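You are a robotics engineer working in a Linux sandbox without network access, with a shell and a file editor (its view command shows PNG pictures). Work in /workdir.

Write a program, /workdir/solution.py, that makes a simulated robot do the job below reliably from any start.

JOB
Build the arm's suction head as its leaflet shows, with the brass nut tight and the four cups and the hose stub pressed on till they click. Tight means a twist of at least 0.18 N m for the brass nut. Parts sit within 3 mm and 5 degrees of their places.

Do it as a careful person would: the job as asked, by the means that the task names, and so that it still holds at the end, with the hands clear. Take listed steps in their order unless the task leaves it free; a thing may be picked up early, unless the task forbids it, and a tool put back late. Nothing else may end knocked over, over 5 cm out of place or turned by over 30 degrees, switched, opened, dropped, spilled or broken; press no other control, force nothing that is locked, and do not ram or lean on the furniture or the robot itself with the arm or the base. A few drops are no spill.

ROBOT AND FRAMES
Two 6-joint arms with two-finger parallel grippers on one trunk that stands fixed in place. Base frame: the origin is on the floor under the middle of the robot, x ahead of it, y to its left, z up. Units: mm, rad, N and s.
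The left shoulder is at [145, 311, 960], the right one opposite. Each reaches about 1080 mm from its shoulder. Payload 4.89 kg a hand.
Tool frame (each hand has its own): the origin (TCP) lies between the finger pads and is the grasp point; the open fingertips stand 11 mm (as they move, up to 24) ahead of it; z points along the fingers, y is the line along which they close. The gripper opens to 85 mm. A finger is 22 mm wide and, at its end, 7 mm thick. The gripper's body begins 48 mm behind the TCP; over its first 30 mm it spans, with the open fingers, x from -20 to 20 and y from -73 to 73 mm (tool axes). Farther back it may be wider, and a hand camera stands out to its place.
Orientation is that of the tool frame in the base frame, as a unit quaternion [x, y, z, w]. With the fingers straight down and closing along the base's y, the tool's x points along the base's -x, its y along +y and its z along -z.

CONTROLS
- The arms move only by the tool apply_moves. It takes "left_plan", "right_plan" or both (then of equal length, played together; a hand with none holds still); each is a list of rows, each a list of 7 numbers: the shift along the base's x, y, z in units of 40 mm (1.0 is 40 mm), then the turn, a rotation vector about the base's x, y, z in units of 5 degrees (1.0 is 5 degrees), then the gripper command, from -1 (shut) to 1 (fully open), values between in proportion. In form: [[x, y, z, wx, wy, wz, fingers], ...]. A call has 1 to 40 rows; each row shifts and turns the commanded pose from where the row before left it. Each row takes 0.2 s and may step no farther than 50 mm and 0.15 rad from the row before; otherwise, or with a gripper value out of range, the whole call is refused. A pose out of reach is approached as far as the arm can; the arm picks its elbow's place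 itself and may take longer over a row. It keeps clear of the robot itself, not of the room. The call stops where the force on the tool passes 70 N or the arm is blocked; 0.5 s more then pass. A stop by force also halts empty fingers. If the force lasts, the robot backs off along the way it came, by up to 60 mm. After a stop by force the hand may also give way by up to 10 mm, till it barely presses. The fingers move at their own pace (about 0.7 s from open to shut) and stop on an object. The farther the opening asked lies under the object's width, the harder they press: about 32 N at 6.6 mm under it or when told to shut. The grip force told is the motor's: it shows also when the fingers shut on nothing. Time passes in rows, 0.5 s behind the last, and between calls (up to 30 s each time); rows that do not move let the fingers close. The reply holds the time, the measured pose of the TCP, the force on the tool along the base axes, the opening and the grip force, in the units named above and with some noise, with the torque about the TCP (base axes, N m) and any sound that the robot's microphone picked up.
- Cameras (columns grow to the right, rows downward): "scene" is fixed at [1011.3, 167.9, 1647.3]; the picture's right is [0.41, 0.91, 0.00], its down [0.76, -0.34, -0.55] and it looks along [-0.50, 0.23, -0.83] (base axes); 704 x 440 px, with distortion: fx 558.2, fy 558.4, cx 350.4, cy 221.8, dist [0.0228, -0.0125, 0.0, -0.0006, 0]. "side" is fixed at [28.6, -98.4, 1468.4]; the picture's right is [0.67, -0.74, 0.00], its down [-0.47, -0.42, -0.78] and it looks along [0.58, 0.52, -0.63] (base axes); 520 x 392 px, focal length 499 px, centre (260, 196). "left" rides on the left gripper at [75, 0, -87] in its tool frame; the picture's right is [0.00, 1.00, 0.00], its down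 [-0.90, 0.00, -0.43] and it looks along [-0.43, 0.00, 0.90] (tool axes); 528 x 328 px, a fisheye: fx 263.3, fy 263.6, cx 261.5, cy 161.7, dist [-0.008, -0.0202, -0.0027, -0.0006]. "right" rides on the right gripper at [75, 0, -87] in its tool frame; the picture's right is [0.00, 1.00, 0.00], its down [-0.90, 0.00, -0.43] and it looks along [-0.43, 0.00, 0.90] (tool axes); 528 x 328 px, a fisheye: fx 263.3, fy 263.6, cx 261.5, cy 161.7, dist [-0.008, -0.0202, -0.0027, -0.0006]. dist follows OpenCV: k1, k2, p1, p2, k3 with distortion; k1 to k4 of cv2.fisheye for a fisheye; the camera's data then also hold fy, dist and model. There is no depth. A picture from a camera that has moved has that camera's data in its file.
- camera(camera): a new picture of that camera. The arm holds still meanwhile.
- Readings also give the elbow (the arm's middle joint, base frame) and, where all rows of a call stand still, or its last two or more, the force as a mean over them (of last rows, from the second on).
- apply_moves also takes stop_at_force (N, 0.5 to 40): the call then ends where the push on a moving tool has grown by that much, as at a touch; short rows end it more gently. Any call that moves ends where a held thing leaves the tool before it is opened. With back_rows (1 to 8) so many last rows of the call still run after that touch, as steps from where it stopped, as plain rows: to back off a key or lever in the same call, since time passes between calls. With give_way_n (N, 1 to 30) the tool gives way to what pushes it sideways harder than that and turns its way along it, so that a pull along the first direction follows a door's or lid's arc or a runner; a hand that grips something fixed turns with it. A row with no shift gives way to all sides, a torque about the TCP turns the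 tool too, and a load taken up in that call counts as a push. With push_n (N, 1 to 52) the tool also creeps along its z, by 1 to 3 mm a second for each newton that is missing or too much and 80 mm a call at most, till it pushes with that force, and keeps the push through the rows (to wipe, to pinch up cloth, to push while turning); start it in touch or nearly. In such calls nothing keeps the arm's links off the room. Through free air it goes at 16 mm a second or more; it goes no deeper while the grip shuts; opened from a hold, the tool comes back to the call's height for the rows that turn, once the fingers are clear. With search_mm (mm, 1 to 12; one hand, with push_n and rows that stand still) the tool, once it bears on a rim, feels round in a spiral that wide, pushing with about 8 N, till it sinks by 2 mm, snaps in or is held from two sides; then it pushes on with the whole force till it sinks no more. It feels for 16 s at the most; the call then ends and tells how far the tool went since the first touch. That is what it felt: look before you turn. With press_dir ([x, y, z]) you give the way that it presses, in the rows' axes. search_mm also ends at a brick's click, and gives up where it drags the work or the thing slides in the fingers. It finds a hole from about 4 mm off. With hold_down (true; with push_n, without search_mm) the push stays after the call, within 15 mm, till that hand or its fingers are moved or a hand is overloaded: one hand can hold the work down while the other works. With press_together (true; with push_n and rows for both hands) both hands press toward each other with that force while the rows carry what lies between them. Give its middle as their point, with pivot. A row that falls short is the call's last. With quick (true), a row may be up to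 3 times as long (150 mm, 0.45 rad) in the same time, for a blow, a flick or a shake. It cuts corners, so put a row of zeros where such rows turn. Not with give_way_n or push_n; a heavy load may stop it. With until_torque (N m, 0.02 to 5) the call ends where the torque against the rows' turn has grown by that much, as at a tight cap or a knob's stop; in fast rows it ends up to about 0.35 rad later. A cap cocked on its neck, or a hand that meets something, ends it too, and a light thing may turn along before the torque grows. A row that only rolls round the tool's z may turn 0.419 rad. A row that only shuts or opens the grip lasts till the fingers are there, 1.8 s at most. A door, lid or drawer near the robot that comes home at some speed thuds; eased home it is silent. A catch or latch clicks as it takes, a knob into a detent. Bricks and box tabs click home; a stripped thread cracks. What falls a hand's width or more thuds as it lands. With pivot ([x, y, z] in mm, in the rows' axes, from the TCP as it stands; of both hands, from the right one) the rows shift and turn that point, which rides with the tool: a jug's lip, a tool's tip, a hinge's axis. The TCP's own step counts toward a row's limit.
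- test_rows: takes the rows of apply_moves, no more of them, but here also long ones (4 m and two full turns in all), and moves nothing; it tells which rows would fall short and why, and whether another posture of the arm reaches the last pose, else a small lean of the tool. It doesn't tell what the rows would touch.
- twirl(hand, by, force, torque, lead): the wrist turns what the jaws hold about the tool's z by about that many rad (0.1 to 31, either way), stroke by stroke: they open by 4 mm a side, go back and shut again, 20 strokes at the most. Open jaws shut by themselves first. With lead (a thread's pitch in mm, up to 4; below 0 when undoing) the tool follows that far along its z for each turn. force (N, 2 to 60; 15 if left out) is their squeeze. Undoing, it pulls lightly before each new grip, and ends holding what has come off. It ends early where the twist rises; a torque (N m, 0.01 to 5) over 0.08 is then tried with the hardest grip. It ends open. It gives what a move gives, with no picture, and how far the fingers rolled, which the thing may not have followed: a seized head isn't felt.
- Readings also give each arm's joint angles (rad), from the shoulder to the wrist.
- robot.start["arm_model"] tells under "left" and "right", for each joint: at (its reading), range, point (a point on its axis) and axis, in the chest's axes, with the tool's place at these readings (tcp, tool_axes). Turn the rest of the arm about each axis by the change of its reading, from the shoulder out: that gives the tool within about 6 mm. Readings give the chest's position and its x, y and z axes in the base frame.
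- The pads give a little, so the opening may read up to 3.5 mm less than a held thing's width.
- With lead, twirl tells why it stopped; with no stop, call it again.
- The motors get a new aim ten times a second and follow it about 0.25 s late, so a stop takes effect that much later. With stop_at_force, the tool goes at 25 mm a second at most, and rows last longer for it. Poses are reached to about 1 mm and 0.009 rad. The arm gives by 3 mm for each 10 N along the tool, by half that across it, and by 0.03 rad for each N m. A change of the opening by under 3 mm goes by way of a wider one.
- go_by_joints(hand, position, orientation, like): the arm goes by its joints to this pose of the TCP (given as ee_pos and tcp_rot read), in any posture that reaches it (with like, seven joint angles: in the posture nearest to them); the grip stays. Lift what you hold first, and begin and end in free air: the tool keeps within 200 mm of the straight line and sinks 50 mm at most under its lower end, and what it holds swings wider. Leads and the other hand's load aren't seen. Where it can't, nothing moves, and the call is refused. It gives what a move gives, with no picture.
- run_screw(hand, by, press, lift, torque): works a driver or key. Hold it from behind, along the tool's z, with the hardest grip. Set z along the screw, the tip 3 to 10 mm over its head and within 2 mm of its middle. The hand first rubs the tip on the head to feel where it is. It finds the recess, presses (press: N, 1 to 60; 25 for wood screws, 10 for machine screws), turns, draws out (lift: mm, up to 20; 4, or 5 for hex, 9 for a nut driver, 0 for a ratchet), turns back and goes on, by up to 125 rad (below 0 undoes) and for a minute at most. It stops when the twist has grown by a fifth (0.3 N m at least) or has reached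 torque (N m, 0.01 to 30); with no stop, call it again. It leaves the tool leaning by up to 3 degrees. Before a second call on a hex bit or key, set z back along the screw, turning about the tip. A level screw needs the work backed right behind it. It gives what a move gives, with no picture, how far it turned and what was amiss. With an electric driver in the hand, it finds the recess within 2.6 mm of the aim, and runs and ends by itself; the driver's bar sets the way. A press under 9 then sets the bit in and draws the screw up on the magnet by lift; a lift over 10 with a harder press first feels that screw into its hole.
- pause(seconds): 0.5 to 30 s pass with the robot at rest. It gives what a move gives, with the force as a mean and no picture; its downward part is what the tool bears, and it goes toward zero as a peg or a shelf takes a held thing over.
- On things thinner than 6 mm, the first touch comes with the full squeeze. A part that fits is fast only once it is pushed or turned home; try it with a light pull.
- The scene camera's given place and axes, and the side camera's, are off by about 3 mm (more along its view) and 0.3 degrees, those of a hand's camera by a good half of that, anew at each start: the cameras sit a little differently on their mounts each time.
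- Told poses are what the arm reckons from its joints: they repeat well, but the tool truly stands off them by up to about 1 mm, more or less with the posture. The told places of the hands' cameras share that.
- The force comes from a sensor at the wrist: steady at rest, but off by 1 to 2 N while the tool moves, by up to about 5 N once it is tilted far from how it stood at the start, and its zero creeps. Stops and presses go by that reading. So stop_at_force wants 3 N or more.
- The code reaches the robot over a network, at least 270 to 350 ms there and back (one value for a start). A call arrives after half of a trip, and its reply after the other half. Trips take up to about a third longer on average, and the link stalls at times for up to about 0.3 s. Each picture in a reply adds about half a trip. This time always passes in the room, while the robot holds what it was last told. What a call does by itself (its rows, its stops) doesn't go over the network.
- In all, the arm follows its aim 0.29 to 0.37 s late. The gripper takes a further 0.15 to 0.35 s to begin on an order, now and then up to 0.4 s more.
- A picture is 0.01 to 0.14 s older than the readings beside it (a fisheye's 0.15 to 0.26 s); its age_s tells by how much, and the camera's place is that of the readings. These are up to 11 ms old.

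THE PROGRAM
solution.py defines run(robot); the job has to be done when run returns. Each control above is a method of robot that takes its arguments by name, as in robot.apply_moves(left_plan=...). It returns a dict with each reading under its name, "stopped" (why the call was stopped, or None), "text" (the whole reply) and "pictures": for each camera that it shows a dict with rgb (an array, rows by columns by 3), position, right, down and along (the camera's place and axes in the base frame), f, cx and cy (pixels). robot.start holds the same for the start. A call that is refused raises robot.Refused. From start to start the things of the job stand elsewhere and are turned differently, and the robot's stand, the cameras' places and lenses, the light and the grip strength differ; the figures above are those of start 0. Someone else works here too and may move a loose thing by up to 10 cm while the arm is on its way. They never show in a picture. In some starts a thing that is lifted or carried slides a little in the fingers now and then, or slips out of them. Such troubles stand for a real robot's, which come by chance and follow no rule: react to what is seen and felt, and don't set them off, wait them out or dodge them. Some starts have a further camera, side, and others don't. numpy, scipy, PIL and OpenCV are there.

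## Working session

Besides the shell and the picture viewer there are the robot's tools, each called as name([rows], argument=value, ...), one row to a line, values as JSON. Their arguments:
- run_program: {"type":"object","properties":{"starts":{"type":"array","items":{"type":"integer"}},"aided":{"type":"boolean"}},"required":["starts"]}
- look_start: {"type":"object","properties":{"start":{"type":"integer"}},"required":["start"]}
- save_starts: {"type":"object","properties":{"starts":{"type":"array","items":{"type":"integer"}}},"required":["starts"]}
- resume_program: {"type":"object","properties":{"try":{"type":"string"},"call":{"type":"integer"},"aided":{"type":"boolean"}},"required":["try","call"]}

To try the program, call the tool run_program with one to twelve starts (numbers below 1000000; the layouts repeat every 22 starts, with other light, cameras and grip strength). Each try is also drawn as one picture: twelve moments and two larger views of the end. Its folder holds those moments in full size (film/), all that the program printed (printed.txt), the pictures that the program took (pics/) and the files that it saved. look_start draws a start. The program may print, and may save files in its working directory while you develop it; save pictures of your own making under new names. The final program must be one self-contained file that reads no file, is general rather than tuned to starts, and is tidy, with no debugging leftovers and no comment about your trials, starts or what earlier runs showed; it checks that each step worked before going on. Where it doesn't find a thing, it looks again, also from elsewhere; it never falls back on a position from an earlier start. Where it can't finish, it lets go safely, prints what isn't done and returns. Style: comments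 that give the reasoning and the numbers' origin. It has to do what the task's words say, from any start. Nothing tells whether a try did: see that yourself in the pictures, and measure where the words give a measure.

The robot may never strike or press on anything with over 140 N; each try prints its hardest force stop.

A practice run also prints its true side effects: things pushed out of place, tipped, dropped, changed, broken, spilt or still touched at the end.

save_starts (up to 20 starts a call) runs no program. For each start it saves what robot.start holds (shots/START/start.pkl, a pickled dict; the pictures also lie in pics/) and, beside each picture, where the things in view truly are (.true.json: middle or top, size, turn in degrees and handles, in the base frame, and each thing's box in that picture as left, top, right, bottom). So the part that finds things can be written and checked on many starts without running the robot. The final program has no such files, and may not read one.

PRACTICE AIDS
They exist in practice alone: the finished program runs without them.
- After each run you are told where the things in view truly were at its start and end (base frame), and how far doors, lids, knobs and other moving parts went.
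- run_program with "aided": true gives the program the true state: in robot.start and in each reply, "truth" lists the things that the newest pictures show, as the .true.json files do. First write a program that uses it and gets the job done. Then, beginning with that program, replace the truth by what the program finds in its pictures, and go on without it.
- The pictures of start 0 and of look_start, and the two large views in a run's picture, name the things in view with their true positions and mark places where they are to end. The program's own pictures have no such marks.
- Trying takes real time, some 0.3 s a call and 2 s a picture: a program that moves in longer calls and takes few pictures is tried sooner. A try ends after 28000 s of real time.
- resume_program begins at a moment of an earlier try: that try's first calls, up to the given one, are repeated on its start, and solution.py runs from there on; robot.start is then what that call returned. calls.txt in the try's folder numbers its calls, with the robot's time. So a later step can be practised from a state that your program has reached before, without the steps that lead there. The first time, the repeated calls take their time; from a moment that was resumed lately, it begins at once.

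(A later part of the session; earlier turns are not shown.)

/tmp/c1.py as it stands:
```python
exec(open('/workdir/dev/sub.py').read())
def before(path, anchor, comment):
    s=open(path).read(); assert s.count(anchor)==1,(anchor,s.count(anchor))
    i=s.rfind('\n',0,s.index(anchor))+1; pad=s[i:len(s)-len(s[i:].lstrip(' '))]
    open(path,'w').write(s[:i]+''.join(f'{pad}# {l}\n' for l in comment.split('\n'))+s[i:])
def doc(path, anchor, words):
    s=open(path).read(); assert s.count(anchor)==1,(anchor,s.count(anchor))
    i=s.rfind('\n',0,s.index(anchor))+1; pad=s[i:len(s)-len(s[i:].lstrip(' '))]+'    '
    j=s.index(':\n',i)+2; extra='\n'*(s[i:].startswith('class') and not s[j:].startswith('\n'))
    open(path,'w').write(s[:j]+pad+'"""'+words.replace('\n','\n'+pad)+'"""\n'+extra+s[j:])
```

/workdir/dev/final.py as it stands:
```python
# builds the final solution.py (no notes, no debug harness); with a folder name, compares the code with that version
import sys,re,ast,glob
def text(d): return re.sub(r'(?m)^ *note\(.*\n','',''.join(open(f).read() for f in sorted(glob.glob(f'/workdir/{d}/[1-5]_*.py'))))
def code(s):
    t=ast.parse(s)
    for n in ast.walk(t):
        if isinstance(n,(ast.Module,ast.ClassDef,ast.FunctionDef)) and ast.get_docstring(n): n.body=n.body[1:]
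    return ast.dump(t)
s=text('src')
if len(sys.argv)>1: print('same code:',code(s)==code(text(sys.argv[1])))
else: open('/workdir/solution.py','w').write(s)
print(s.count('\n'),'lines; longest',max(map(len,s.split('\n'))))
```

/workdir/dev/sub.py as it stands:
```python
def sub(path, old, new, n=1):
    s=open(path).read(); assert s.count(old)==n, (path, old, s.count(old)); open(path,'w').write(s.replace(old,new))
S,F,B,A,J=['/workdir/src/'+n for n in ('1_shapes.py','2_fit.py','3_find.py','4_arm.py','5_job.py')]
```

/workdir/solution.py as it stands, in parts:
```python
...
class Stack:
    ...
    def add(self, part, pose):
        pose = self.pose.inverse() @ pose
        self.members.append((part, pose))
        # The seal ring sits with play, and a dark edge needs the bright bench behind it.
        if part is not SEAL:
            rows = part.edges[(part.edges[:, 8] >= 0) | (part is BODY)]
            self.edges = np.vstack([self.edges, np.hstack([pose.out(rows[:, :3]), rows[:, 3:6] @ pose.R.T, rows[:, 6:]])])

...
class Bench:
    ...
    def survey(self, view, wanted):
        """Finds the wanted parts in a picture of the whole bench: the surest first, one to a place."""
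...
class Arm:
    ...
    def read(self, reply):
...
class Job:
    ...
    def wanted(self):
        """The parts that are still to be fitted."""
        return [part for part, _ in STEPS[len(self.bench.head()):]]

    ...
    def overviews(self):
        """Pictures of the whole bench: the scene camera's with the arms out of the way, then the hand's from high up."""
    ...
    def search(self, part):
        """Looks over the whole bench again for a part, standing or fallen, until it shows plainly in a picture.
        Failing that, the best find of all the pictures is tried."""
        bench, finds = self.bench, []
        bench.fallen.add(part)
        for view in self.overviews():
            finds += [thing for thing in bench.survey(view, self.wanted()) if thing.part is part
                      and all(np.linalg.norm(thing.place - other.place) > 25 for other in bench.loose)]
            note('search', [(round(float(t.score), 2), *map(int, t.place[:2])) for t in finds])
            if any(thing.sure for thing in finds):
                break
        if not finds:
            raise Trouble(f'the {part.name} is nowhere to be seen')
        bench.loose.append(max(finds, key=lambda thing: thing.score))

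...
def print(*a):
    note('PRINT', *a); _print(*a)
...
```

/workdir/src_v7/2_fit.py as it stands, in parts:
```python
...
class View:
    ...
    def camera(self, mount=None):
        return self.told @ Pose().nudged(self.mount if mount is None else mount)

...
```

```bash
cd /workdir; for s in 42 46 48 7; do echo "== $s"; grep -E "builder|search|tighten|PRINT|SLID|set down" runs/061_start$s/log.txt | cut -c1-420; done; grep -n -B14 -A8 "PRINT Trying again" runs/061_start7/log.txt | cut -c1-230; grep -n -B14 -A8 "PRINT Trying again" runs/061_start42/log.txt | cut -c1-230
```

```text
== 42
    builder right [('suct', 772, -288, 0.99), ('plea', 732, -186, 0.99), ('suct', 628, -260, 0.98), ('impe', 412, 48, 0.98), ('suct', 854, -190, 0.97), ('filt', 700, 92, 0.97), ('suct', 504, 14, 0.95), ('bras', 782, 48, 0.95), ('head', 456, -174, 0.95), ('ligh', 682, -126, 0.8), ('seal', 616, -40, 0.77), ('hose', 846, -140, 0.62), ('nozz', 560, 214, 0.56)]
    PRINT Trying again: the hose stub is no longer where it was seen.
    set down [ 800. -110.  793.] lean 15.23 room 15.0
    search [(0.56, 560, 214)]
    search [(0.56, 560, 214), (0.62, 560, 216)]
    tighten 42.8 3 [0.26, 0.28, 0.28]
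    PRINT The suction head is built.
== 46
    builder right [('suct', 874, -212, 1.0), ('suct', 742, -198, 0.99), ('plea', 928, -82, 0.99), ('impe', 700, 56, 0.99), ('suct', 622, -28, 0.97), ('filt', 708, 166, 0.96), ('suct', 618, 212, 0.94), ('bras', 674, -70, 0.93), ('head', 784, -60, 0.93), ('seal', 440, -70, 0.91), ('ligh', 626, -212, 0.84), ('nozz', 554, 148, 0.69), ('hose', 764, 130, 0.63)]
    set down [617.  47. 794.] lean 15.19 room 15.0
    set down [657.  78. 774.] lean 15.1 room 15.0
    tighten 26.5 3 [0.26, 0.27, 0.28]
    PRINT The suction head is built.
== 48
    builder right [('impe', 532, -130, 0.97), ('suct', 642, 154, 0.94), ('filt', 682, 38, 0.94), ('suct', 586, -18, 0.94), ('plea', 866, -184, 0.91), ('head', 688, -104, 0.91), ('suct', 764, -260, 0.89), ('suct', 954, -124, 0.88), ('bras', 704, -310, 0.86), ('nozz', 540, 122, 0.83), ('seal', 476, -16, 0.78), ('ligh', 796, 24, 0.65), ('hose', 664, -262, 0.58)]
    search [(0.58, 664, -262)]
    search [(0.58, 664, -262), (0.6, 668, -272)]
    search [(0.58, 664, -262), (0.6, 668, -272), (0.57, 666, -268)]
    search [(0.58, 664, -262), (0.6, 668, -272), (0.57, 666, -268), (0.52, 548, 276)]
    search [(0.58, 664, -262), (0.6, 668, -272), (0.57, 666, -268), (0.52, 548, 276), (0.61, 778, -100)]
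    search [(0.57, 666, -262)]
    search [(0.57, 666, -262), (0.59, 668, -272)]
    search [(0.57, 666, -262), (0.59, 668, -272), (0.57, 670, -274)]
    search [(0.57, 666, -262), (0.59, 668, -272), (0.57, 670, -274), (0.52, 550, 276)]
    search [(0.57, 666, -262), (0.59, 668, -272), (0.57, 670, -274), (0.52, 550, 276), (0.54, 668, -270)]
    search [(0.57, 666, -262), (0.59, 668, -272), (0.57, 670, -274), (0.52, 550, 276), (0.54, 668, -270), (0.46, 958, -338)]
    tighten 39.9 3 [0.28, 0.29, 0.29]
    set down [ 800. -255.  776.] lean 14.96 room 15.0
    PRINT The suction head is built.
== 7
    builder left [('suct', 406, 412, 0.99), ('suct', 586, 294, 0.99), ('suct', 644, 314, 0.98), ('suct', 804, 458, 0.97), ('bras', 546, 358, 0.96), ('filt', 424, 216, 0.95), ('head', 668, 454, 0.94), ('impe', 632, 172, 0.94), ('seal', 656, 252, 0.9), ('plea', 868, 428, 0.84), ('nozz', 474, 518, 0.79), ('ligh', 828, 348, 0.73), ('hose', 720, 278, 0.62)]
    PRINT Trying again: the fingers do not get down to the seal ring.
    tighten 40.7 3 [0.25, 0.25, 0.3]
    PRINT The suction head is built.
89-#50 shot 20 left 
90-    head [670.34 456.58 740.  ] yaw -138.0 tilt 0.0 share 0.81/192
91-    placed [670.29 456.49 749.97] yaw -138.0 tilt 0.1 share 0.64/33 [-0.1 -0.1 -0. ] True
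92-    placed [670.13 456.27 751.38] yaw -138.0 tilt 0.3 share 0.68/34 [-0.2 -0.3  1.4] True
93-    ===== seal ring
94-    plan seal ring left 36.0 room 15.0 distance 619.16
95-#51 t=117 l n=13  p=[677.0, 270.7, 879.4] y=143 F=[-0.8, 0.9, 0.3] T=0.0 w=20.5 
96-#52 shot 21 left 
97-    seen seal ring 0 0.57 [655.46 253.56 740.  ] yaw -0.0 tilt 0.0 share 0.99/76
98-    seen seal ring 0 0.3 [655.46 253.56 740.  ] yaw -0.0 tilt 0.0 share 0.99/76
99-#53 t=119 l n=5  p=[677.0, 272.4, 785.5] y=142 F=[-0.5, -0.5, 3.8] T=-0.03 w=20.5 
100-#54 shot 22 left 
101-    close [655.64 253.49 740.  ] yaw 0.0 tilt 0.0 share 0.90/91
102-#55 t=121 l n=3 {'stop_at_force': 5} p=[676.8, 272.7, 784.8] y=142 F=[-0.6, 0.2, -0.1] T=-0.05 w=20.5 stopped in row 2 (left hand): the force on the tool changed by as much as was asked
103:    PRINT Trying again: the fingers do not get down to the seal ring.
104-#56 t=124 l n=6  p=[676.5, 272.8, 881.1] y=142 F=[-0.6, 0.5, 0.2] T=-0.04 w=20.5 
105-    plan seal ring left 36.0 room 15.0 distance 618.4
106-#57 t=125 l n=3  p=[678.8, 268.9, 881.3] y=135 F=[-0.7, 0.4, 0.2] T=-0.05 w=20.5 
107-#58 shot 23 left 
108-    seen seal ring 0 0.57 [655.49 253.3  740.  ] yaw 0.0 tilt 0.0 share 0.97/71
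109-    seen seal ring 0 0.3 [655.49 253.3  740.  ] yaw 0.0 tilt 0.0 share 0.97/71
110-#59 t=128 l n=5  p=[678.8, 269.9, 784.2] y=135 F=[-0.3, 0.7, 0.8] T=0.0 w=20.5 
111-#60 shot 24 left 
20-#15 t=49 r n=31  p=[450.0, -227.1, 879.4] y=81 F=[-0.4, -0.1, 0.3] T=0.0 w=23.6 
21-#16 shot 7 right 
22-#17 t=51 r n=6  p=[461.6, -154.6, 940.4] y=81 F=[-0.3, -0.9, 0.0] T=0.01 w=23.6 
23-#18 shot 8 right 
24-    calibrated [ 456.61 -172.21  740.  ] yaw -165.6 tilt 0.0 share 0.90/900 [-1.1171e+00 -2.4483e+00  1.5606e+00  7.0000e-04  1.3000e-03 -8.0000e-04]
25-    ===== hose stub
26-    plan hose stub right 0.0 room 15.0 distance 834.42
27-#19 t=55 r n=13  p=[845.7, -141.0, 879.0] y=112 F=[-0.1, -0.5, 0.1] T=0.01 w=36.4 
28-#20 shot 9 right 
29-    seen hose stub 0 0.45 [ 847.61 -137.17  740.  ] yaw 0.0 tilt 0.0 share 0.93/94
30-    seen hose stub 0 0.3 [ 847.61 -137.17  740.  ] yaw 0.0 tilt 0.0 share 0.93/94
31-#21 t=58 r n=4  p=[847.7, -138.0, 823.6] y=112 F=[0.1, -0.1, 0.1] T=0.0 w=36.4 
32-#22 shot 10 right 
33-    close [ 853.12 -140.64  740.  ] yaw 0.0 tilt 0.0 share 0.11/99
34:    PRINT Trying again: the hose stub is no longer where it was seen.
35-#23 t=60 r n=5  p=[847.5, -137.9, 878.5] y=112 F=[-0.4, -0.1, -0.2] T=-0.01 w=36.4 
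36-    plan hose stub right 0.0 room 15.0 distance 836.88
37-#24 t=62 r n=3  p=[847.5, -137.8, 878.5] y=113 F=[-0.1, 0.2, 0.3] T=0.0 w=36.4 
38-#25 shot 11 right 
39-    seen hose stub 0 0.3 [ 843.32 -135.29  740.  ] yaw 0.0 tilt 0.0 share 0.06/94
40-    seen hose stub 0 0.49 [916.72 -74.12 740.  ] yaw 0.0 tilt 0.0 share 0.94/99
41-    plan hose stub right 15.0 room 15.0 distance 923.94
42-#26 t=65 r n=8  p=[916.3, -74.3, 878.8] y=75 F=[-0.1, -0.5, 0.7] T=0.02 w=36.4 
```

```bash
cd /workdir; cat > /tmp/e2.py <<'EOF'
exec(open('/tmp/c1.py').read())
sub(J,'''        """Looks over the whole bench again for a part, standing or fallen, until it shows plainly in a picture.
        Failing that, the best find of all the pictures is tried."""
        bench, finds = self.bench, []
        bench.fallen.add(part)
        for view in self.overviews():
            finds += [thing for thing in bench.survey(view, self.wanted()) if thing.part is part
                      and all(np.linalg.norm(thing.place - other.place) > 25 for other in bench.loose)]
''','''        """Looks over the whole bench again for a part, standing or fallen, until it is sure of a find.
        Failing that, the best find of all the pictures is tried."""
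        bench, finds = self.bench, []
        bench.fallen.add(part)
        for view in self.overviews():
            for thing in bench.survey(view, self.wanted()):
                if thing.part is part and all(np.linalg.norm(thing.place - other.place) > 25 for other in bench.loose):
                    # Only what lies on the bench shows in one place from two sides, so such finds add up.
                    thing.score += sum(t.score for t in finds if np.linalg.norm(t.place - thing.place) < 25)
                    finds.append(thing)
''')
EOF
python /tmp/e2.py; python dev/final.py; rm -rf src_v8; cp -r src src_v8; python - <<'EOF'
import ast,re
s=open('/workdir/solution.py').read(); t=ast.parse(s)
names={}
for n in ast.walk(t):
    if isinstance(n,(ast.FunctionDef,ast.ClassDef)): names[n.name]=0
for n in t.body:
    if isinstance(n,ast.Assign):
        for x in ast.walk(n.targets[0]):
            if isinstance(x,ast.Name): names[x.id]=0
for k in names:
    c=len(re.findall(r'\b'+k+r'\b',s))
    if c<2: print('unused',k)
attrs=set(re.findall(r'self\.(\w+)',s))
for a in attrs:
    if len(re.findall(r'\.'+a+r'\b',s))<2 and a not in names: print('attr once',a)
EOF
grep -n "_, \| _\b" solution.py | head -30; grep -n "search" -A16 runs/061_start48/log.txt | grep -v "^.*#" | head -40 | cut -c1-200
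```

```text
1849 lines; longest 122
unused __matmul__
attr once AHEAD
attr once STRETCHED
attr once HAND
attr once FOLDED
138:        self.bounds = np.min([m - h for m, h, _ in solids], axis=0), np.max([m + h for m, h, _ in solids], axis=0)
319:        u, _, vt = np.linalg.svd(np.column_stack([picture[k] for k in ('right', 'down', 'along')]))
450:        if sum(len(rows) for _, rows in edges) < 12:
462:                edges = [(view, visible_edges(view, shape, self.pose, others)) for view, _ in edges]
468:            found = np.concatenate([ok for _, ok in peaks])
473:                                       for t, (at, _) in zip(traces, peaks)])
479:            for _ in range(5):
491:        hits, rows = found & (abs(miss + slope @ step) < 0.7), np.vstack([rows for _, rows in edges])
569:        for middle, half, _ in view.hand.solids[len(PALM):]:
620:        for _ in range(number):
727:        _, labels, stats, _ = cv2.connectedComponentsWithStats(
852:        for guess in [top.pose] + [pose for _, pose in Survey(view, top.pose.p, 170).candidates(BODY.upright, 3)]:
1217:        return [part for part, _ in STEPS[len(self.bench.head()):]]
1292:        _, pose, arm = max(plans, key=lambda plan: plan[0])
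1301:        for _ in range(10):
1317:                room, _ = self.best_pose(arm, [pose], arm.asked, thing)
1365:        _, goal = self.best_pose(arm, [grasp(thing, yaw, 0) for yaw in ALL_ROUND], arm.asked)
1410:        x, _, z = load.held.R[:, 2]
1437:        _, pose = max(plans, key=lambda plan: plan[0], default=(0, None))
1446:        for _ in range(3):
1474:        for _ in range(6):
1557:        for _ in range(4):
1559:            _, pose = self.best_pose(arm, [place @ load.held.inverse() for place in turned(seat, turns)], part.width + 8)
1632:        for _ in range(11):
1672:        x, y, _ = helper.shoulder - middle
1757:        x, y, _ = pose.p - seat.p
1760:        _, goal = self.best_pose(arm, [grasp(thing, yaw, np.radians(SEAL_LEAN)) for yaw in yaws], arm.asked)
1805:        for _ in range(3):
28:    search [(0.58, 664, -262)]
31:    search [(0.58, 664, -262), (0.6, 668, -272)]
34:    search [(0.58, 664, -262), (0.6, 668, -272), (0.57, 666, -268)]
37:    search [(0.58, 664, -262), (0.6, 668, -272), (0.57, 666, -268), (0.52, 548, 276)]
40:    search [(0.58, 664, -262), (0.6, 668, -272), (0.57, 666, -268), (0.52, 548, 276), (0.61, 778, -100)]
41-    plan hose stub right 0.0 room 15.0 distance 786.17
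44-    seen hose stub 0 0.3 [778.41 -96.84 740.  ] yaw -72.0 tilt 0.0 share 0.12/94
45-    seen hose stub 95 0.4 [ 912.27 -144.55  754.39] yaw -6.0 tilt 95.0 share 0.00/0
46-    seen hose stub 95 0.4 [ 864.79 -134.46  754.39] yaw 162.0 tilt 95.0 share 0.00/0
47-    seen hose stub 95 0.37 [854.14   4.5  754.39] yaw 116.7 tilt 95.0 share 0.00/0
48-    seen hose stub 95 0.37 [871.93 -46.3  754.39] yaw -66.0 tilt 95.0 share 0.00/0
49-    seen hose stub 95 0.36 [ 914.   -123.59  754.39] yaw 90.0 tilt 95.0 share 0.00/0
50-    seen hose stub 95 0.36 [ 908.93 -171.87  754.39] yaw -102.0 tilt 95.0 share 0.00/0
51-    seen hose stub 95 0.39 [ 902.04 -231.53  754.39] yaw -99.0 tilt 95.0 share 0.50/12
52-    seen hose stub 95 0.39 [ 910.97 -179.14  754.39] yaw 79.4 tilt 95.0 share 0.00/0
53-    seen hose stub 0 0.3 [868.   4. 740.] yaw 0.0 tilt 0.0 share 0.00/0
56-    seen hose stub 0 0.3 [778.73 -99.53 740.  ] yaw -72.0 tilt 0.0 share 0.07/68
--
80:    search [(0.57, 666, -262)]
83:    search [(0.57, 666, -262), (0.59, 668, -272)]
86:    search [(0.57, 666, -262), (0.59, 668, -272), (0.57, 670, -274)]
89:    search [(0.57, 666, -262), (0.59, 668, -272), (0.57, 670, -274), (0.52, 550, 276)]
92:    search [(0.57, 666, -262), (0.59, 668, -272), (0.57, 670, -274), (0.52, 550, 276), (0.54, 668, -270)]
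95:    search [(0.57, 666, -262), (0.59, 668, -272), (0.57, 670, -274), (0.52, 550, 276), (0.54, 668, -270), (0.46, 958, -338)]
96-    plan hose stub right 0.0 room 15.0 distance 625.85
99-    seen hose stub 0 0.53 [ 668.19 -271.11  740.  ] yaw 0.0 tilt 0.0 share 0.98/94
100-    seen hose stub 0 0.3 [ 668.19 -271.11  740.  ] yaw 0.0 tilt 0.0 share 0.98/94
103-    close [ 668.61 -271.11  740.  ] yaw 0.0 tilt 0.0 share 0.98/98
107-    gripped [ 668.82 -271.07  740.  ] yaw -0.0 tilt 0.0 share 0.80/90
108-    room 15.0
111-    snapshot 0 0.74
```

run_program(starts=[51,52,53,54,55,56,57,58,59,60,61,62])

```text
start 51: the program ran to its end; ended at 635 s after 314 calls; force stops 0; side effects: none; picture: runs/062_start51/film.png
truly, at the start (base frame, mm): head body middle [661.0, 449.0, 787.0], turned -138.0 degrees; impeller middle [633.0, 176.0, 754.0], turned -34.0 degrees; pleated filter middle [867.0, 431.0, 752.0], turned -82.0 degrees; seal ring middle [656.0, 255.0, 744.0], turned 84.0 degrees; filter cover middle [420.0, 219.0, 754.0], turned 0.0 degrees; nozzle cross middle [475.0, 521.0, 750.0], turned -15.0 degrees; light ring middle [827.0, 351.0, 745.0], turned 15.0 degrees; brass nut middle [546.0, 360.0, 747.0], turned 47.0 degrees; suction cup middle [803.0, 460.0, 754.0], turned -170.0 degrees; suction cup middle [405.0, 412.0, 754.0], turned 129.0 degrees; suction cup middle [585.0, 296.0, 754.0], turned 6.0 degrees; suction cup middle [642.0, 317.0, 754.0], turned 178.0 degrees; hose stub middle [723.0, 283.0, 764.0], turned 19.0 degrees; suction head leaflet middle [614.0, 699.0, 873.0], turned 0.0 degrees
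truly, at the end (base frame, mm): head body middle [672.0, 442.0, 787.0], turned -76.0 degrees; impeller middle [669.0, 455.0, 764.0], turned 46.0 degrees; pleated filter middle [669.0, 456.0, 790.0], turned -16.0 degrees; seal ring middle [669.0, 456.0, 774.0], turned 141.0 degrees; filter cover middle [668.0, 455.0, 792.0], turned 64.0 degrees; nozzle cross middle [669.0, 456.0, 816.0], turned 14.0 degrees; light ring middle [669.0, 455.0, 819.0], turned 104.0 degrees; brass nut middle [669.0, 456.0, 833.0], turned 120.0 degrees; suction cup middle [711.0, 466.0, 828.0], turned 150.0 degrees; suction cup middle [659.0, 497.0, 828.0], turned 166.0 degrees; suction cup middle [627.0, 445.0, 828.0], turned -47.0 degrees; suction cup middle [679.0, 414.0, 828.0], turned -94.0 degrees; hose stub middle [683.0, 399.0, 774.0], turned -166.0 degrees; suction head leaflet middle [614.0, 699.0, 873.0], turned 0.0 degrees
Trying again: the left arm was stopped in row 8 (left hand): the held thing left the tool; the commanded pose is now the measured one.
Trying again: the nozzle cross has slid in the fingers.
The suction head is built.

start 52: the program ran to its end; ended at 562 s after 289 calls; force stops 0; side effects: none; picture: runs/062_start52/film.png
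truly, at the start (base frame, mm): head body middle [631.0, -285.0, 787.0], turned -87.0 degrees; impeller middle [731.0, -418.0, 754.0], turned -52.0 degrees; pleated filter middle [657.0, -39.0, 752.0], turned -87.0 degrees; seal ring middle [450.0, -63.0, 744.0], turned -145.0 degrees; filter cover middle [550.0, -5.0, 754.0], turned 117.0 degrees; nozzle cross middle [637.0, 85.0, 750.0], turned -43.0 degrees; light ring middle [854.0, -110.0, 745.0], turned 148.0 degrees; brass nut middle [786.0, -134.0, 747.0], turned 36.0 degrees; suction cup middle [721.0, -85.0, 754.0], turned -112.0 degrees; suction cup middle [593.0, -119.0, 754.0], turned -139.0 degrees; suction cup middle [644.0, -125.0, 754.0], turned 119.0 degrees; suction cup middle [469.0, -250.0, 754.0], turned 93.0 degrees; hose stub middle [955.0, -198.0, 764.0], turned 109.0 degrees; suction head leaflet middle [840.0, 136.0, 873.0], turned -48.0 degrees; yellow heat sink middle [820.0, -399.0, 748.0], turned -45.0 degrees
truly, at the end (base frame, mm): head body middle [617.0, -269.0, 787.0], turned 166.0 degrees; impeller middle [630.0, -272.0, 764.0], turned -178.0 degrees; pleated filter middle [630.0, -272.0, 790.0], turned 167.0 degrees; seal ring middle [630.0, -272.0, 774.0], turned 102.0 degrees; filter cover middle [630.0, -273.0, 792.0], turned 9.0 degrees; nozzle cross middle [631.0, -272.0, 816.0], turned -103.0 degrees; light ring middle [631.0, -272.0, 819.0], turned 77.0 degrees; brass nut middle [630.0, -272.0, 833.0], turned -59.0 degrees; suction cup middle [589.0, -262.0, 828.0], turned -64.0 degrees; suction cup middle [672.0, -282.0, 828.0], turned -107.0 degrees; suction cup middle [641.0, -231.0, 828.0], turned 31.0 degrees; suction cup middle [621.0, -314.0, 828.0], turned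 57.0 degrees; hose stub middle [574.0, -258.0, 774.0], turned 49.0 degrees
The suction head is built.

start 53: the program ran to its end; ended at 609 s after 313 calls; force stops 0; side effects: none; picture: runs/062_start53/film.png
truly, at the start (base frame, mm): head body middle [791.0, -78.0, 787.0], turned 153.0 degrees; impeller middle [763.0, -223.0, 754.0], turned 97.0 degrees; pleated filter middle [606.0, -72.0, 752.0], turned 138.0 degrees; seal ring middle [470.0, 50.0, 744.0], turned 136.0 degrees; filter cover middle [723.0, 56.0, 754.0], turned -102.0 degrees; nozzle cross middle [618.0, 235.0, 750.0], turned -178.0 degrees; light ring middle [699.0, -280.0, 745.0], turned -25.0 degrees; brass nut middle [828.0, 57.0, 747.0], turned 127.0 degrees; suction cup middle [647.0, -175.0, 754.0], turned -138.0 degrees; suction cup middle [565.0, -27.0, 754.0], turned -165.0 degrees; suction cup middle [508.0, -87.0, 754.0], turned -178.0 degrees; suction cup middle [618.0, 44.0, 754.0], turned -44.0 degrees; hose stub middle [951.0, -53.0, 764.0], turned 112.0 degrees; yellow heat sink middle [856.0, -293.0, 748.0], turned -45.0 degrees; blue driver module middle [897.0, -334.0, 751.0], turned -45.0 degrees
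truly, at the end (base frame, mm): head body middle [720.0, -73.0, 787.0], turned -165.0 degrees; impeller middle [733.0, -70.0, 764.0], turned 157.0 degrees; pleated filter middle [734.0, -70.0, 790.0], turned -177.0 degrees; seal ring middle [733.0, -70.0, 774.0], turned -177.0 degrees; filter cover middle [733.0, -71.0, 792.0], turned -60.0 degrees; nozzle cross middle [734.0, -70.0, 816.0], turned -166.0 degrees; light ring middle [733.0, -70.0, 819.0], turned 13.0 degrees; brass nut middle [734.0, -70.0, 833.0], turned -156.0 degrees; suction cup middle [692.0, -80.0, 828.0], turned 146.0 degrees; suction cup middle [744.0, -112.0, 828.0], turned -78.0 degrees; suction cup middle [724.0, -29.0, 828.0], turned -52.0 degrees; suction cup middle [776.0, -60.0, 828.0], turned -128.0 degrees; hose stub middle [677.0, -85.0, 774.0], turned -144.0 degrees
The suction head is built.

start 54: the program ran to its end; ended at 590 s after 295 calls; force stops 0; side effects: none; picture: runs/062_start54/film.png
truly, at the start (base frame, mm): head body middle [606.0, 471.0, 787.0], turned 87.0 degrees; impeller middle [479.0, 602.0, 754.0], turned -57.0 degrees; pleated filter middle [831.0, 601.0, 752.0], turned 130.0 degrees; seal ring middle [370.0, 399.0, 744.0], turned -7.0 degrees; filter cover middle [744.0, 367.0, 754.0], turned -126.0 degrees; nozzle cross middle [474.0, 460.0, 750.0], turned 94.0 degrees; light ring middle [750.0, 597.0, 745.0], turned -125.0 degrees; brass nut middle [858.0, 665.0, 747.0], turned -8.0 degrees; suction cup middle [546.0, 361.0, 754.0], turned -148.0 degrees; suction cup middle [774.0, 478.0, 754.0], turned 173.0 degrees; suction cup middle [421.0, 330.0, 754.0], turned -110.0 degrees; suction cup middle [579.0, 616.0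, 754.0], turned 128.0 degrees; hose stub middle [818.0, 387.0, 764.0], turned 86.0 degrees; suction head leaflet middle [615.0, 792.0, 873.0], turned 0.0 degrees
truly, at the end (base frame, mm): head body middle [599.0, 443.0, 787.0], turned -115.0 degrees; impeller middle [605.0, 455.0, 764.0], turned 135.0 degrees; pleated filter middle [605.0, 455.0, 790.0], turned -67.0 degrees; seal ring middle [605.0, 455.0, 774.0], turned 159.0 degrees; filter cover middle [605.0, 455.0, 792.0], turned 64.0 degrees; nozzle cross middle [605.0, 455.0, 816.0], turned -116.0 degrees; light ring middle [605.0, 455.0, 819.0], turned 35.0 degrees; brass nut middle [605.0, 455.0, 833.0], turned 169.0 degrees; suction cup middle [566.0, 473.0, 828.0], turned 127.0 degrees; suction cup middle [643.0, 436.0, 828.0], turned 87.0 degrees; suction cup middle [623.0, 493.0, 828.0], turned -75.0 degrees; suction cup middle [586.0, 416.0, 828.0], turned -146.0 degrees; hose stub middle [580.0, 402.0, 774.0], turned -126.0 degrees
The suction head is built.

start 55: the program ran to its end; ended at 734 s after 361 calls; force stops 0; side effects: none; picture: runs/062_start55/film.png
truly, at the start (base frame, mm): head body middle [713.0, -310.0, 787.0], turned -112.0 degrees; impeller middle [818.0, -187.0, 754.0], turned -149.0 degrees; pleated filter middle [931.0, -44.0, 752.0], turned 141.0 degrees; seal ring middle [459.0, 51.0, 744.0], turned -23.0 degrees; filter cover middle [771.0, -23.0, 754.0], turned 1.0 degrees; nozzle cross middle [635.0, 129.0, 750.0], turned -45.0 degrees; light ring middle [765.0, 138.0, 745.0], turned 136.0 degrees; brass nut middle [617.0, -195.0, 747.0], turned -59.0 degrees; suction cup middle [557.0, 45.0, 754.0], turned 98.0 degrees;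 suction cup middle [869.0, -130.0, 754.0], turned 42.0 degrees; suction cup middle [687.0, 14.0, 754.0], turned -87.0 degrees; suction cup middle [929.0, -118.0, 754.0], turned -134.0 degrees; hose stub middle [838.0, 77.0, 764.0], turned 60.0 degrees; yellow heat sink middle [856.0, -293.0, 748.0], turned -45.0 degrees; blue driver module middle [897.0, -334.0, 751.0], turned -45.0 degrees; red heat sink middle [906.0, -242.0, 748.0], turned -45.0 degrees
truly, at the end (base frame, mm): head body middle [706.0, -289.0, 787.0], turned 138.0 degrees; impeller middle [716.0, -297.0, 764.0], turned 147.0 degrees; pleated filter middle [716.0, -298.0, 790.0], turned 98.0 degrees; seal ring middle [717.0, -298.0, 774.0], turned -96.0 degrees; filter cover middle [717.0, -298.0, 792.0], turned -117.0 degrees; nozzle cross middle [717.0, -298.0, 816.0], turned -132.0 degrees; light ring middle [716.0, -298.0, 819.0], turned 49.0 degrees; brass nut middle [716.0, -298.0, 833.0], turned -153.0 degrees; suction cup middle [749.0, -327.0, 828.0], turned 100.0 degrees; suction cup middle [685.0, -269.0, 828.0], turned -46.0 degrees; suction cup middle [746.0, -266.0, 828.0], turned 2.0 degrees; suction cup middle [688.0, -330.0, 828.0], turned 3.0 degrees; hose stub middle [673.0, -259.0, 774.0], turned -64.0 degrees
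Trying again: the suction cup has slid in the fingers.
The suction head is built.

start 56: the program ran to its end; ended at 618 s after 299 calls; force stops 0; side effects: none; picture: runs/062_start56/film.png
truly, at the start (base frame, mm): head body middle [677.0, 556.0, 787.0], turned -96.0 degrees; impeller middle [482.0, 446.0, 754.0], turned 62.0 degrees; pleated filter middle [478.0, 574.0, 752.0], turned -113.0 degrees; seal ring middle [368.0, 427.0, 744.0], turned -128.0 degrees; filter cover middle [568.0, 407.0, 754.0], turned -179.0 degrees; nozzle cross middle [374.0, 614.0, 750.0], turned -101.0 degrees; light ring middle [793.0, 602.0, 745.0], turned 113.0 degrees; brass nut middle [718.0, 395.0, 747.0], turned -60.0 degrees; suction cup middle [770.0, 358.0, 754.0], turned 134.0 degrees; suction cup middle [616.0, 288.0, 754.0], turned -48.0 degrees; suction cup middle [631.0, 431.0, 754.0], turned -115.0 degrees; suction cup middle [542.0, 616.0, 754.0], turned -21.0 degrees; hose stub middle [782.0, 520.0, 764.0], turned 68.0 degrees
truly, at the end (base frame, mm): head body middle [558.0, 518.0, 787.0], turned -83.0 degrees; impeller middle [556.0, 531.0, 764.0], turned 30.0 degrees; pleated filter middle [556.0, 531.0, 790.0], turned -144.0 degrees; seal ring middle [556.0, 532.0, 774.0], turned -158.0 degrees; filter cover middle [556.0, 532.0, 792.0], turned 150.0 degrees; nozzle cross middle [556.0, 532.0, 816.0], turned -172.0 degrees; light ring middle [557.0, 532.0, 819.0], turned 69.0 degrees; brass nut middle [556.0, 532.0, 833.0], turned -68.0 degrees; suction cup middle [551.0, 574.0, 828.0], turned 44.0 degrees; suction cup middle [599.0, 537.0, 828.0], turned 34.0 degrees; suction cup middle [562.0, 489.0, 830.0], turned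 163.0 degrees; suction cup middle [514.0, 526.0, 828.0], turned 39.0 degrees; hose stub middle [563.0, 474.0, 774.0], turned 46.0 degrees
The suction head is built.

start 57: the program ran to its end; ended at 741 s after 360 calls; force stops 0; side effects: none; picture: runs/062_start57/film.png
truly, at the start (base frame, mm): head body middle [751.0, -62.0, 787.0], turned -30.0 degrees; impeller middle [683.0, 35.0, 754.0], turned -61.0 degrees; pleated filter middle [632.0, -117.0, 752.0], turned 38.0 degrees; seal ring middle [573.0, 178.0, 744.0], turned 125.0 degrees; filter cover middle [793.0, 155.0, 754.0], turned -73.0 degrees; nozzle cross middle [683.0, 243.0, 750.0], turned -71.0 degrees; light ring middle [881.0, 40.0, 745.0], turned 70.0 degrees; brass nut middle [787.0, -177.0, 747.0], turned 143.0 degrees; suction cup middle [846.0, -23.0, 754.0], turned -82.0 degrees; suction cup middle [666.0, -201.0, 754.0], turned 58.0 degrees; suction cup middle [946.0, 69.0, 754.0], turned 162.0 degrees; suction cup middle [938.0, -105.0, 754.0], turned -21.0 degrees; hose stub middle [747.0, -263.0, 764.0], turned 67.0 degrees
truly, at the end (base frame, mm): head body middle [729.0, -59.0, 787.0], turned -166.0 degrees; impeller middle [742.0, -56.0, 764.0], turned -149.0 degrees; pleated filter middle [742.0, -56.0, 790.0], turned -98.0 degrees; seal ring middle [742.0, -56.0, 774.0], turned -34.0 degrees; filter cover middle [742.0, -56.0, 792.0], turned -165.0 degrees; nozzle cross middle [742.0, -56.0, 816.0], turned -165.0 degrees; light ring middle [742.0, -56.0, 819.0], turned 46.0 degrees; brass nut middle [742.0, -55.0, 833.0], turned 27.0 degrees; suction cup middle [731.0, -14.0, 828.0], turned -134.0 degrees; suction cup middle [784.0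, -44.0, 828.0], turned 96.0 degrees; suction cup middle [753.0, -97.0, 828.0], turned -161.0 degrees; suction cup middle [701.0, -67.0, 828.0], turned 98.0 degrees; hose stub middle [686.0, -70.0, 774.0], turned -106.0 degrees
Trying again: the impeller is no longer where it was seen.
The suction head is built.

start 58: the program ran to its end; ended at 890 s after 418 calls; force stops 0; side effects: none; picture: runs/062_start58/film.png
truly, at the start (base frame, mm): head body middle [788.0, -45.0, 787.0], turned 21.0 degrees; impeller middle [591.0, -56.0, 754.0], turned -18.0 degrees; pleated filter middle [708.0, -136.0, 752.0], turned 64.0 degrees; seal ring middle [849.0, 88.0, 744.0], turned 12.0 degrees; filter cover middle [724.0, 79.0, 754.0], turned -107.0 degrees; nozzle cross middle [657.0, 201.0, 750.0], turned -167.0 degrees; light ring middle [878.0, -139.0, 745.0], turned 53.0 degrees; brass nut middle [949.0, -7.0, 747.0], turned 89.0 degrees; suction cup middle [800.0, 154.0, 754.0], turned -150.0 degrees; suction cup middle [654.0, -192.0, 754.0], turned -20.0 degrees; suction cup middle [899.0, -74.0, 754.0], turned -65.0 degrees; suction cup middle [661.0, -76.0, 754.0], turned -85.0 degrees; hose stub middle [1015.0, -36.0, 764.0], turned -53.0 degrees; yellow heat sink middle [891.0, -258.0, 748.0], turned -45.0 degrees; blue driver module middle [932.0, -299.0, 751.0], turned -45.0 degrees
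truly, at the end (base frame, mm): head body middle [764.0, -48.0, 787.0], turned 167.0 degrees; impeller middle [778.0, -51.0, 764.0], turned 144.0 degrees; pleated filter middle [777.0, -51.0, 790.0], turned -151.0 degrees; seal ring middle [777.0, -52.0, 774.0], turned 138.0 degrees; filter cover middle [778.0, -51.0, 792.0], turned 28.0 degrees; nozzle cross middle [777.0, -52.0, 816.0], turned -12.0 degrees; light ring middle [777.0, -52.0, 819.0], turned 168.0 degrees; brass nut middle [777.0, -51.0, 833.0], turned -52.0 degrees; suction cup middle [769.0, -94.0, 828.0], turned -143.0 degrees; suction cup middle [819.0, -60.0, 828.0], turned 36.0 degrees; suction cup middle [735.0, -43.0, 828.0], turned 158.0 degrees; suction cup middle [786.0, -10.0, 828.0], turned 1.0 degrees; hose stub middle [721.0, -38.0, 774.0], turned -141.0 degrees
Trying again: the right arm was stopped in row 10 (right hand): the held thing left the tool; the commanded pose is now the measured one.
Trying again: the suction cup did not come down on bare bench.
The suction head is built.

start 59: the program ran to its end; ended at 731 s after 361 calls; force stops 0; side effects: none; picture: runs/062_start59/film.png
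truly, at the start (base frame, mm): head body middle [865.0, -38.0, 787.0], turned -44.0 degrees; impeller middle [1019.0, -63.0, 754.0], turned -152.0 degrees; pleated filter middle [854.0, -248.0, 752.0], turned 164.0 degrees; seal ring middle [584.0, 122.0, 744.0], turned -23.0 degrees; filter cover middle [637.0, -3.0, 754.0], turned 3.0 degrees; nozzle cross middle [783.0, 172.0, 750.0], turned 172.0 degrees; light ring middle [992.0, 41.0, 745.0], turned -46.0 degrees; brass nut middle [763.0, 12.0, 747.0], turned 162.0 degrees; suction cup middle [861.0, 73.0, 754.0], turned -12.0 degrees; suction cup middle [722.0, -107.0, 754.0], turned 13.0 degrees; suction cup middle [622.0, 231.0, 754.0], turned -1.0 degrees; suction cup middle [812.0, 48.0, 754.0], turned -61.0 degrees; hose stub middle [847.0, -137.0, 764.0], turned 76.0 degrees
truly, at the end (base frame, mm): head body middle [670.0, 81.0, 787.0], turned -153.0 degrees; impeller middle [682.0, 87.0, 764.0], turned -129.0 degrees; pleated filter middle [682.0, 87.0, 790.0], turned 87.0 degrees; seal ring middle [682.0, 87.0, 774.0], turned -88.0 degrees; filter cover middle [682.0, 86.0, 792.0], turned -76.0 degrees; nozzle cross middle [682.0, 86.0, 816.0], turned 117.0 degrees; light ring middle [681.0, 87.0, 819.0], turned -123.0 degrees; brass nut middle [682.0, 87.0, 833.0], turned 98.0 degrees; suction cup middle [701.0, 48.0, 828.0], turned -97.0 degrees; suction cup middle [643.0, 67.0, 828.0], turned 101.0 degrees; suction cup middle [720.0, 106.0, 828.0], turned 34.0 degrees; suction cup middle [662.0, 125.0, 828.0], turned -146.0 degrees; hose stub middle [630.0, 60.0, 774.0], turned 82.0 degrees
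The suction head is built.

start 60: the program ran to its end; ended at 668 s after 336 calls; force stops 0; side effects: none; picture: runs/062_start60/film.png
truly, at the start (base frame, mm): head body middle [771.0, -59.0, 787.0], turned -44.0 degrees; impeller middle [523.0, -53.0, 754.0], turned -143.0 degrees; pleated filter middle [836.0, 0.0, 752.0], turned 54.0 degrees; seal ring middle [600.0, 233.0, 744.0], turned -160.0 degrees; filter cover middle [599.0, -156.0, 754.0], turned -96.0 degrees; nozzle cross middle [660.0, 43.0, 750.0], turned -169.0 degrees; light ring middle [713.0, -223.0, 745.0], turned -6.0 degrees; brass nut middle [824.0, 108.0, 747.0], turned -174.0 degrees; suction cup middle [896.0, -59.0, 754.0], turned -19.0 degrees; suction cup middle [770.0, -174.0, 754.0], turned -91.0 degrees; suction cup middle [487.0, 21.0, 754.0], turned 24.0 degrees; suction cup middle [902.0, -174.0, 754.0], turned -55.0 degrees; hose stub middle [970.0, -63.0, 764.0], turned 177.0 degrees; yellow heat sink middle [856.0, -293.0, 748.0], turned -45.0 degrees; blue driver module middle [897.0, -334.0, 751.0], turned -45.0 degrees; red heat sink middle [906.0, -242.0, 748.0], turned -45.0 degrees
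truly, at the end (base frame, mm): head body middle [749.0, -50.0, 787.0], turned -179.0 degrees; impeller middle [763.0, -49.0, 764.0], turned 91.0 degrees; pleated filter middle [763.0, -49.0, 790.0], turned -89.0 degrees; seal ring middle [763.0, -50.0, 774.0], turned 56.0 degrees; filter cover middle [763.0, -49.0, 792.0], turned 121.0 degrees; nozzle cross middle [763.0, -50.0, 816.0], turned 0.0 degrees; light ring middle [763.0, -50.0, 819.0], turned -150.0 degrees; brass nut middle [762.0, -49.0, 833.0], turned 116.0 degrees; suction cup middle [806.0, -49.0, 828.0], turned -146.0 degrees; suction cup middle [720.0, -50.0, 828.0], turned -15.0 degrees; suction cup middle [763.0, -7.0, 828.0], turned -20.0 degrees; suction cup middle [763.0, -93.0, 828.0], turned 34.0 degrees; hose stub middle [704.0, -51.0, 774.0], turned 103.0 degrees
Trying again: the seal ring is no longer where it was seen.
The suction head is built.

start 61: the program ran to its end; ended at 687 s after 349 calls; force stops 0; side effects: none; picture: runs/062_start61/film.png
truly, at the start (base frame, mm): head body middle [791.0, -64.0, 787.0], turned -41.0 degrees; impeller middle [451.0, 31.0, 754.0], turned -114.0 degrees; pleated filter middle [867.0, -144.0, 752.0], turned -5.0 degrees; seal ring middle [619.0, 23.0, 744.0], turned 29.0 degrees; filter cover middle [936.0, -39.0, 754.0], turned -161.0 degrees; nozzle cross middle [590.0, 174.0, 750.0], turned 169.0 degrees; light ring middle [674.0, -156.0, 745.0], turned 155.0 degrees; brass nut middle [953.0, -152.0, 747.0], turned -5.0 degrees; suction cup middle [737.0, -191.0, 754.0], turned -33.0 degrees; suction cup middle [851.0, -287.0, 754.0], turned -12.0 degrees; suction cup middle [739.0, 62.0, 754.0],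 turned 147.0 degrees; suction cup middle [601.0, -91.0, 754.0], turned -39.0 degrees; hose stub middle [757.0, -291.0, 764.0], turned 111.0 degrees
truly, at the end (base frame, mm): head body middle [743.0, -59.0, 787.0], turned -165.0 degrees; impeller middle [757.0, -56.0, 764.0], turned 120.0 degrees; pleated filter middle [756.0, -56.0, 790.0], turned -132.0 degrees; seal ring middle [756.0, -56.0, 774.0], turned -145.0 degrees; filter cover middle [757.0, -56.0, 792.0], turned 160.0 degrees; nozzle cross middle [757.0, -56.0, 816.0], turned 16.0 degrees; light ring middle [757.0, -55.0, 819.0], turned 46.0 degrees; brass nut middle [756.0, -56.0, 833.0], turned -70.0 degrees; suction cup middle [798.0, -44.0, 828.0], turned 43.0 degrees; suction cup middle [745.0, -14.0, 828.0], turned -85.0 degrees; suction cup middle [715.0, -67.0, 828.0], turned -145.0 degrees; suction cup middle [768.0, -97.0, 828.0], turned -82.0 degrees; hose stub middle [700.0, -71.0, 774.0], turned 6.0 degrees
Trying again: the right arm was stopped in row 8 (right hand): the held thing left the tool; the commanded pose is now the measured one.
The suction head is built.

start 62: the program ran to its end; ended at 761 s after 366 calls; force stops 0; side effects: none; picture: runs/062_start62/film.png
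truly, at the start (base frame, mm): head body middle [735.0, -51.0, 787.0], turned -56.0 degrees; impeller middle [596.0, -75.0, 754.0], turned 104.0 degrees; pleated filter middle [877.0, -45.0, 752.0], turned 20.0 degrees; seal ring middle [528.0, 114.0, 744.0], turned 148.0 degrees; filter cover middle [782.0, 142.0, 754.0], turned 148.0 degrees; nozzle cross middle [715.0, 307.0, 750.0], turned -45.0 degrees; light ring middle [881.0, 72.0, 745.0], turned -29.0 degrees; brass nut middle [919.0, -124.0, 747.0], turned -65.0 degrees; suction cup middle [878.0, 179.0, 754.0], turned 70.0 degrees; suction cup middle [754.0, -197.0, 754.0], turned 59.0 degrees; suction cup middle [707.0, 194.0, 754.0], turned 96.0 degrees; suction cup middle [829.0, -98.0, 754.0], turned -68.0 degrees; hose stub middle [954.0, 52.0, 764.0], turned -56.0 degrees
truly, at the end (base frame, mm): head body middle [713.0, -47.0, 787.0], turned -156.0 degrees; impeller middle [725.0, -42.0, 764.0], turned 15.0 degrees; pleated filter middle [725.0, -42.0, 790.0], turned -146.0 degrees; seal ring middle [725.0, -42.0, 774.0], turned 98.0 degrees; filter cover middle [725.0, -41.0, 792.0], turned 34.0 degrees; nozzle cross middle [725.0, -42.0, 816.0], turned -157.0 degrees; light ring middle [725.0, -42.0, 819.0], turned -126.0 degrees; brass nut middle [725.0, -42.0, 833.0], turned -101.0 degrees; suction cup middle [764.0, -25.0, 828.0], turned 86.0 degrees; suction cup middle [685.0, -59.0, 828.0], turned 0.0 degrees; suction cup middle [742.0, -81.0, 828.0], turned 61.0 degrees; suction cup middle [708.0, -2.0, 828.0], turned -83.0 degrees; hose stub middle [672.0, -65.0, 774.0], turned -77.0 degrees
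The suction head is built.
```

```bash
cd /workdir; ls runs/062_start56 runs/062_start56/film; cat runs/062_start56/printed.txt; tail -75 runs/062_start56/calls.txt | cut -c1-260
```

```text
runs/062_start56:
calls.txt
film
film.png
pics
printed.txt
solution.py

runs/062_start56/film:
00_0s.png
01_30s.png
02_62s.png
03_89s.png
04_114s.png
05_150s.png
06_202s.png
07_243s.png
08_303s.png
09_377s.png
10_505s.png
11_618s.png
The suction head is built.
225 482.5 s apply_moves
226 485.3 s apply_moves
227 489.7 s apply_moves
228 491.1 s apply_moves
229 493.0 s apply_moves
230 493.3 s camera
231 504.9 s apply_moves
232 505.3 s camera
233 507.4 s apply_moves
234 507.7 s camera
235 510.1 s apply_moves
236 512.0 s apply_moves
237 512.3 s camera
238 516.2 s apply_moves
239 516.5 s camera
240 519.3 s apply_moves
241 519.6 s camera
242 521.1 s apply_moves
243 522.9 s apply_moves
244 524.5 s apply_moves
245 526.8 s apply_moves
246 528.5 s apply_moves
247 528.9 s camera
248 531.7 s apply_moves
249 532.1 s camera
250 534.2 s apply_moves
251 534.6 s camera
252 537.0 s apply_moves
253 539.0 s apply_moves
254 539.3 s camera
255 543.9 s apply_moves
256 544.2 s camera
257 547.2 s apply_moves
258 547.5 s camera
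259 548.9 s apply_moves
260 550.8 s apply_moves
261 552.6 s apply_moves
262 554.5 s apply_moves
263 554.8 s camera
264 557.7 s apply_moves
265 558.0 s camera
266 560.3 s apply_moves
267 560.6 s camera
268 563.0 s apply_moves
269 564.8 s apply_moves
270 565.1 s camera
271 569.8 s apply_moves
272 570.1 s camera
273 573.1 s apply_moves
274 573.4 s camera
275 574.9 s apply_moves
276 576.7 s apply_moves
277 578.4 s apply_moves
278 580.6 s apply_moves
279 582.4 s apply_moves
280 582.7 s camera
281 585.7 s apply_moves
282 586.0 s camera
283 588.1 s apply_moves
284 588.4 s camera
285 590.8 s apply_moves
286 592.9 s apply_moves
287 593.2 s camera
288 598.3 s apply_moves
289 598.6 s camera
290 601.6 s apply_moves
291 601.9 s camera
292 603.4 s apply_moves
293 605.3 s apply_moves
294 606.9 s apply_moves
295 609.2 s apply_moves
296 611.2 s apply_moves
297 611.5 s camera
298 613.4 s apply_moves
299 618.3 s apply_moves
```

View /workdir/runs/062_start56/film.png

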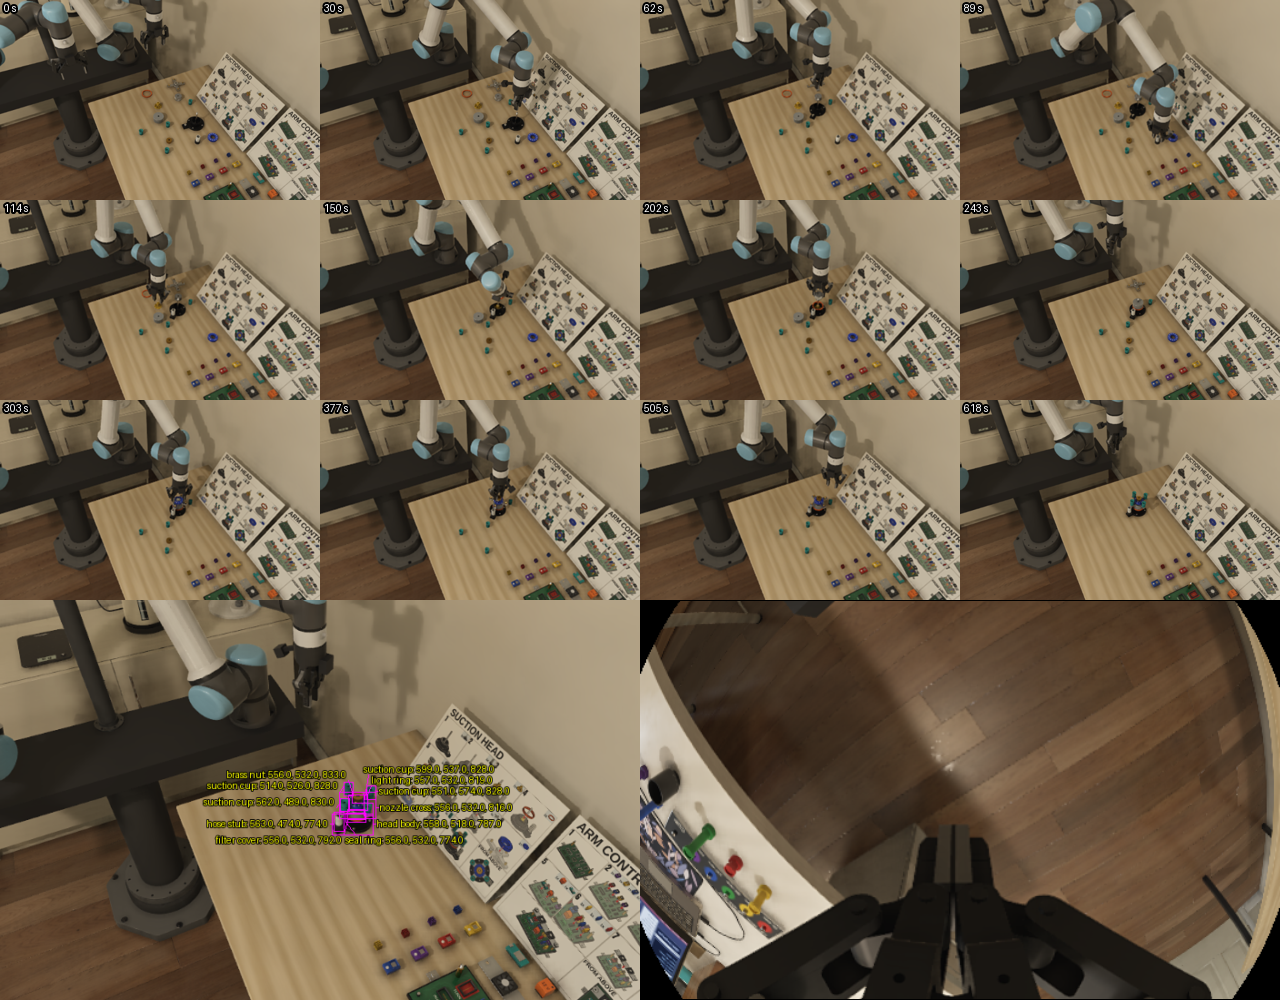

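```bash
cd /workdir; cp solution.py dev/solution_062.py; cat > solution.py <<'EOF'
def run(robot):
    print(robot.start['text'])
    r = robot.camera(camera='left')
    T = r['truth']; T = T['things'] if isinstance(T, dict) else T
    for o in T:
        if 'cup' in o['name']: print(o['name'], o['centre'], o['yaw'], o['tilt'])
EOF
grep -h "snap\|sound\|hear" runs/061_start*/log.txt | cut -c1-330 | head -24
```

```text
    snapshot 0 0.62
    snapshot 0 0.64
    snapshot 0 0.63
#50 t=106 r n=3 {'stop_at_force': 6.0} p=[400.1, -187.1, 801.0] y=-143 F=[0.5, 0.0, -2.1] T=-0.01 w=19.3 heard: snap stopped in row 3 (right hand): the force on the tool changed by as much as was asked
    snapshot 0 0.75
    snapshot 0 0.75
    snapshot 0 0.44
    snapshot 0 0.47
    snapshot 0 0.79
    snapshot 0 0.79
    snapshot 0 0.68
    snapshot 0 0.69
    snapshot 0 0.6
    snapshot 0 0.57
    snapshot 0 0.85
    snapshot 0 0.82
    snapshot 0 0.88
    snapshot 0 0.85
    snapshot 0 0.76
    snapshot 0 0.75
#241 t=489 r n=3 {'push_n': 12} p=[494.2, -192.6, 846.8] y=157 F=[-0.6, -2.4, 8.3] T=0.03 w=20.0 heard: snap
    snapshot 0 0.7
    snapshot 0 0.68
#258 t=516 r n=3 {'push_n': 12} p=[471.0, -134.5, 847.0] y=-113 F=[-1.1, 1.3, 8.6] T=0.0 w=19.6 heard: snap
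```

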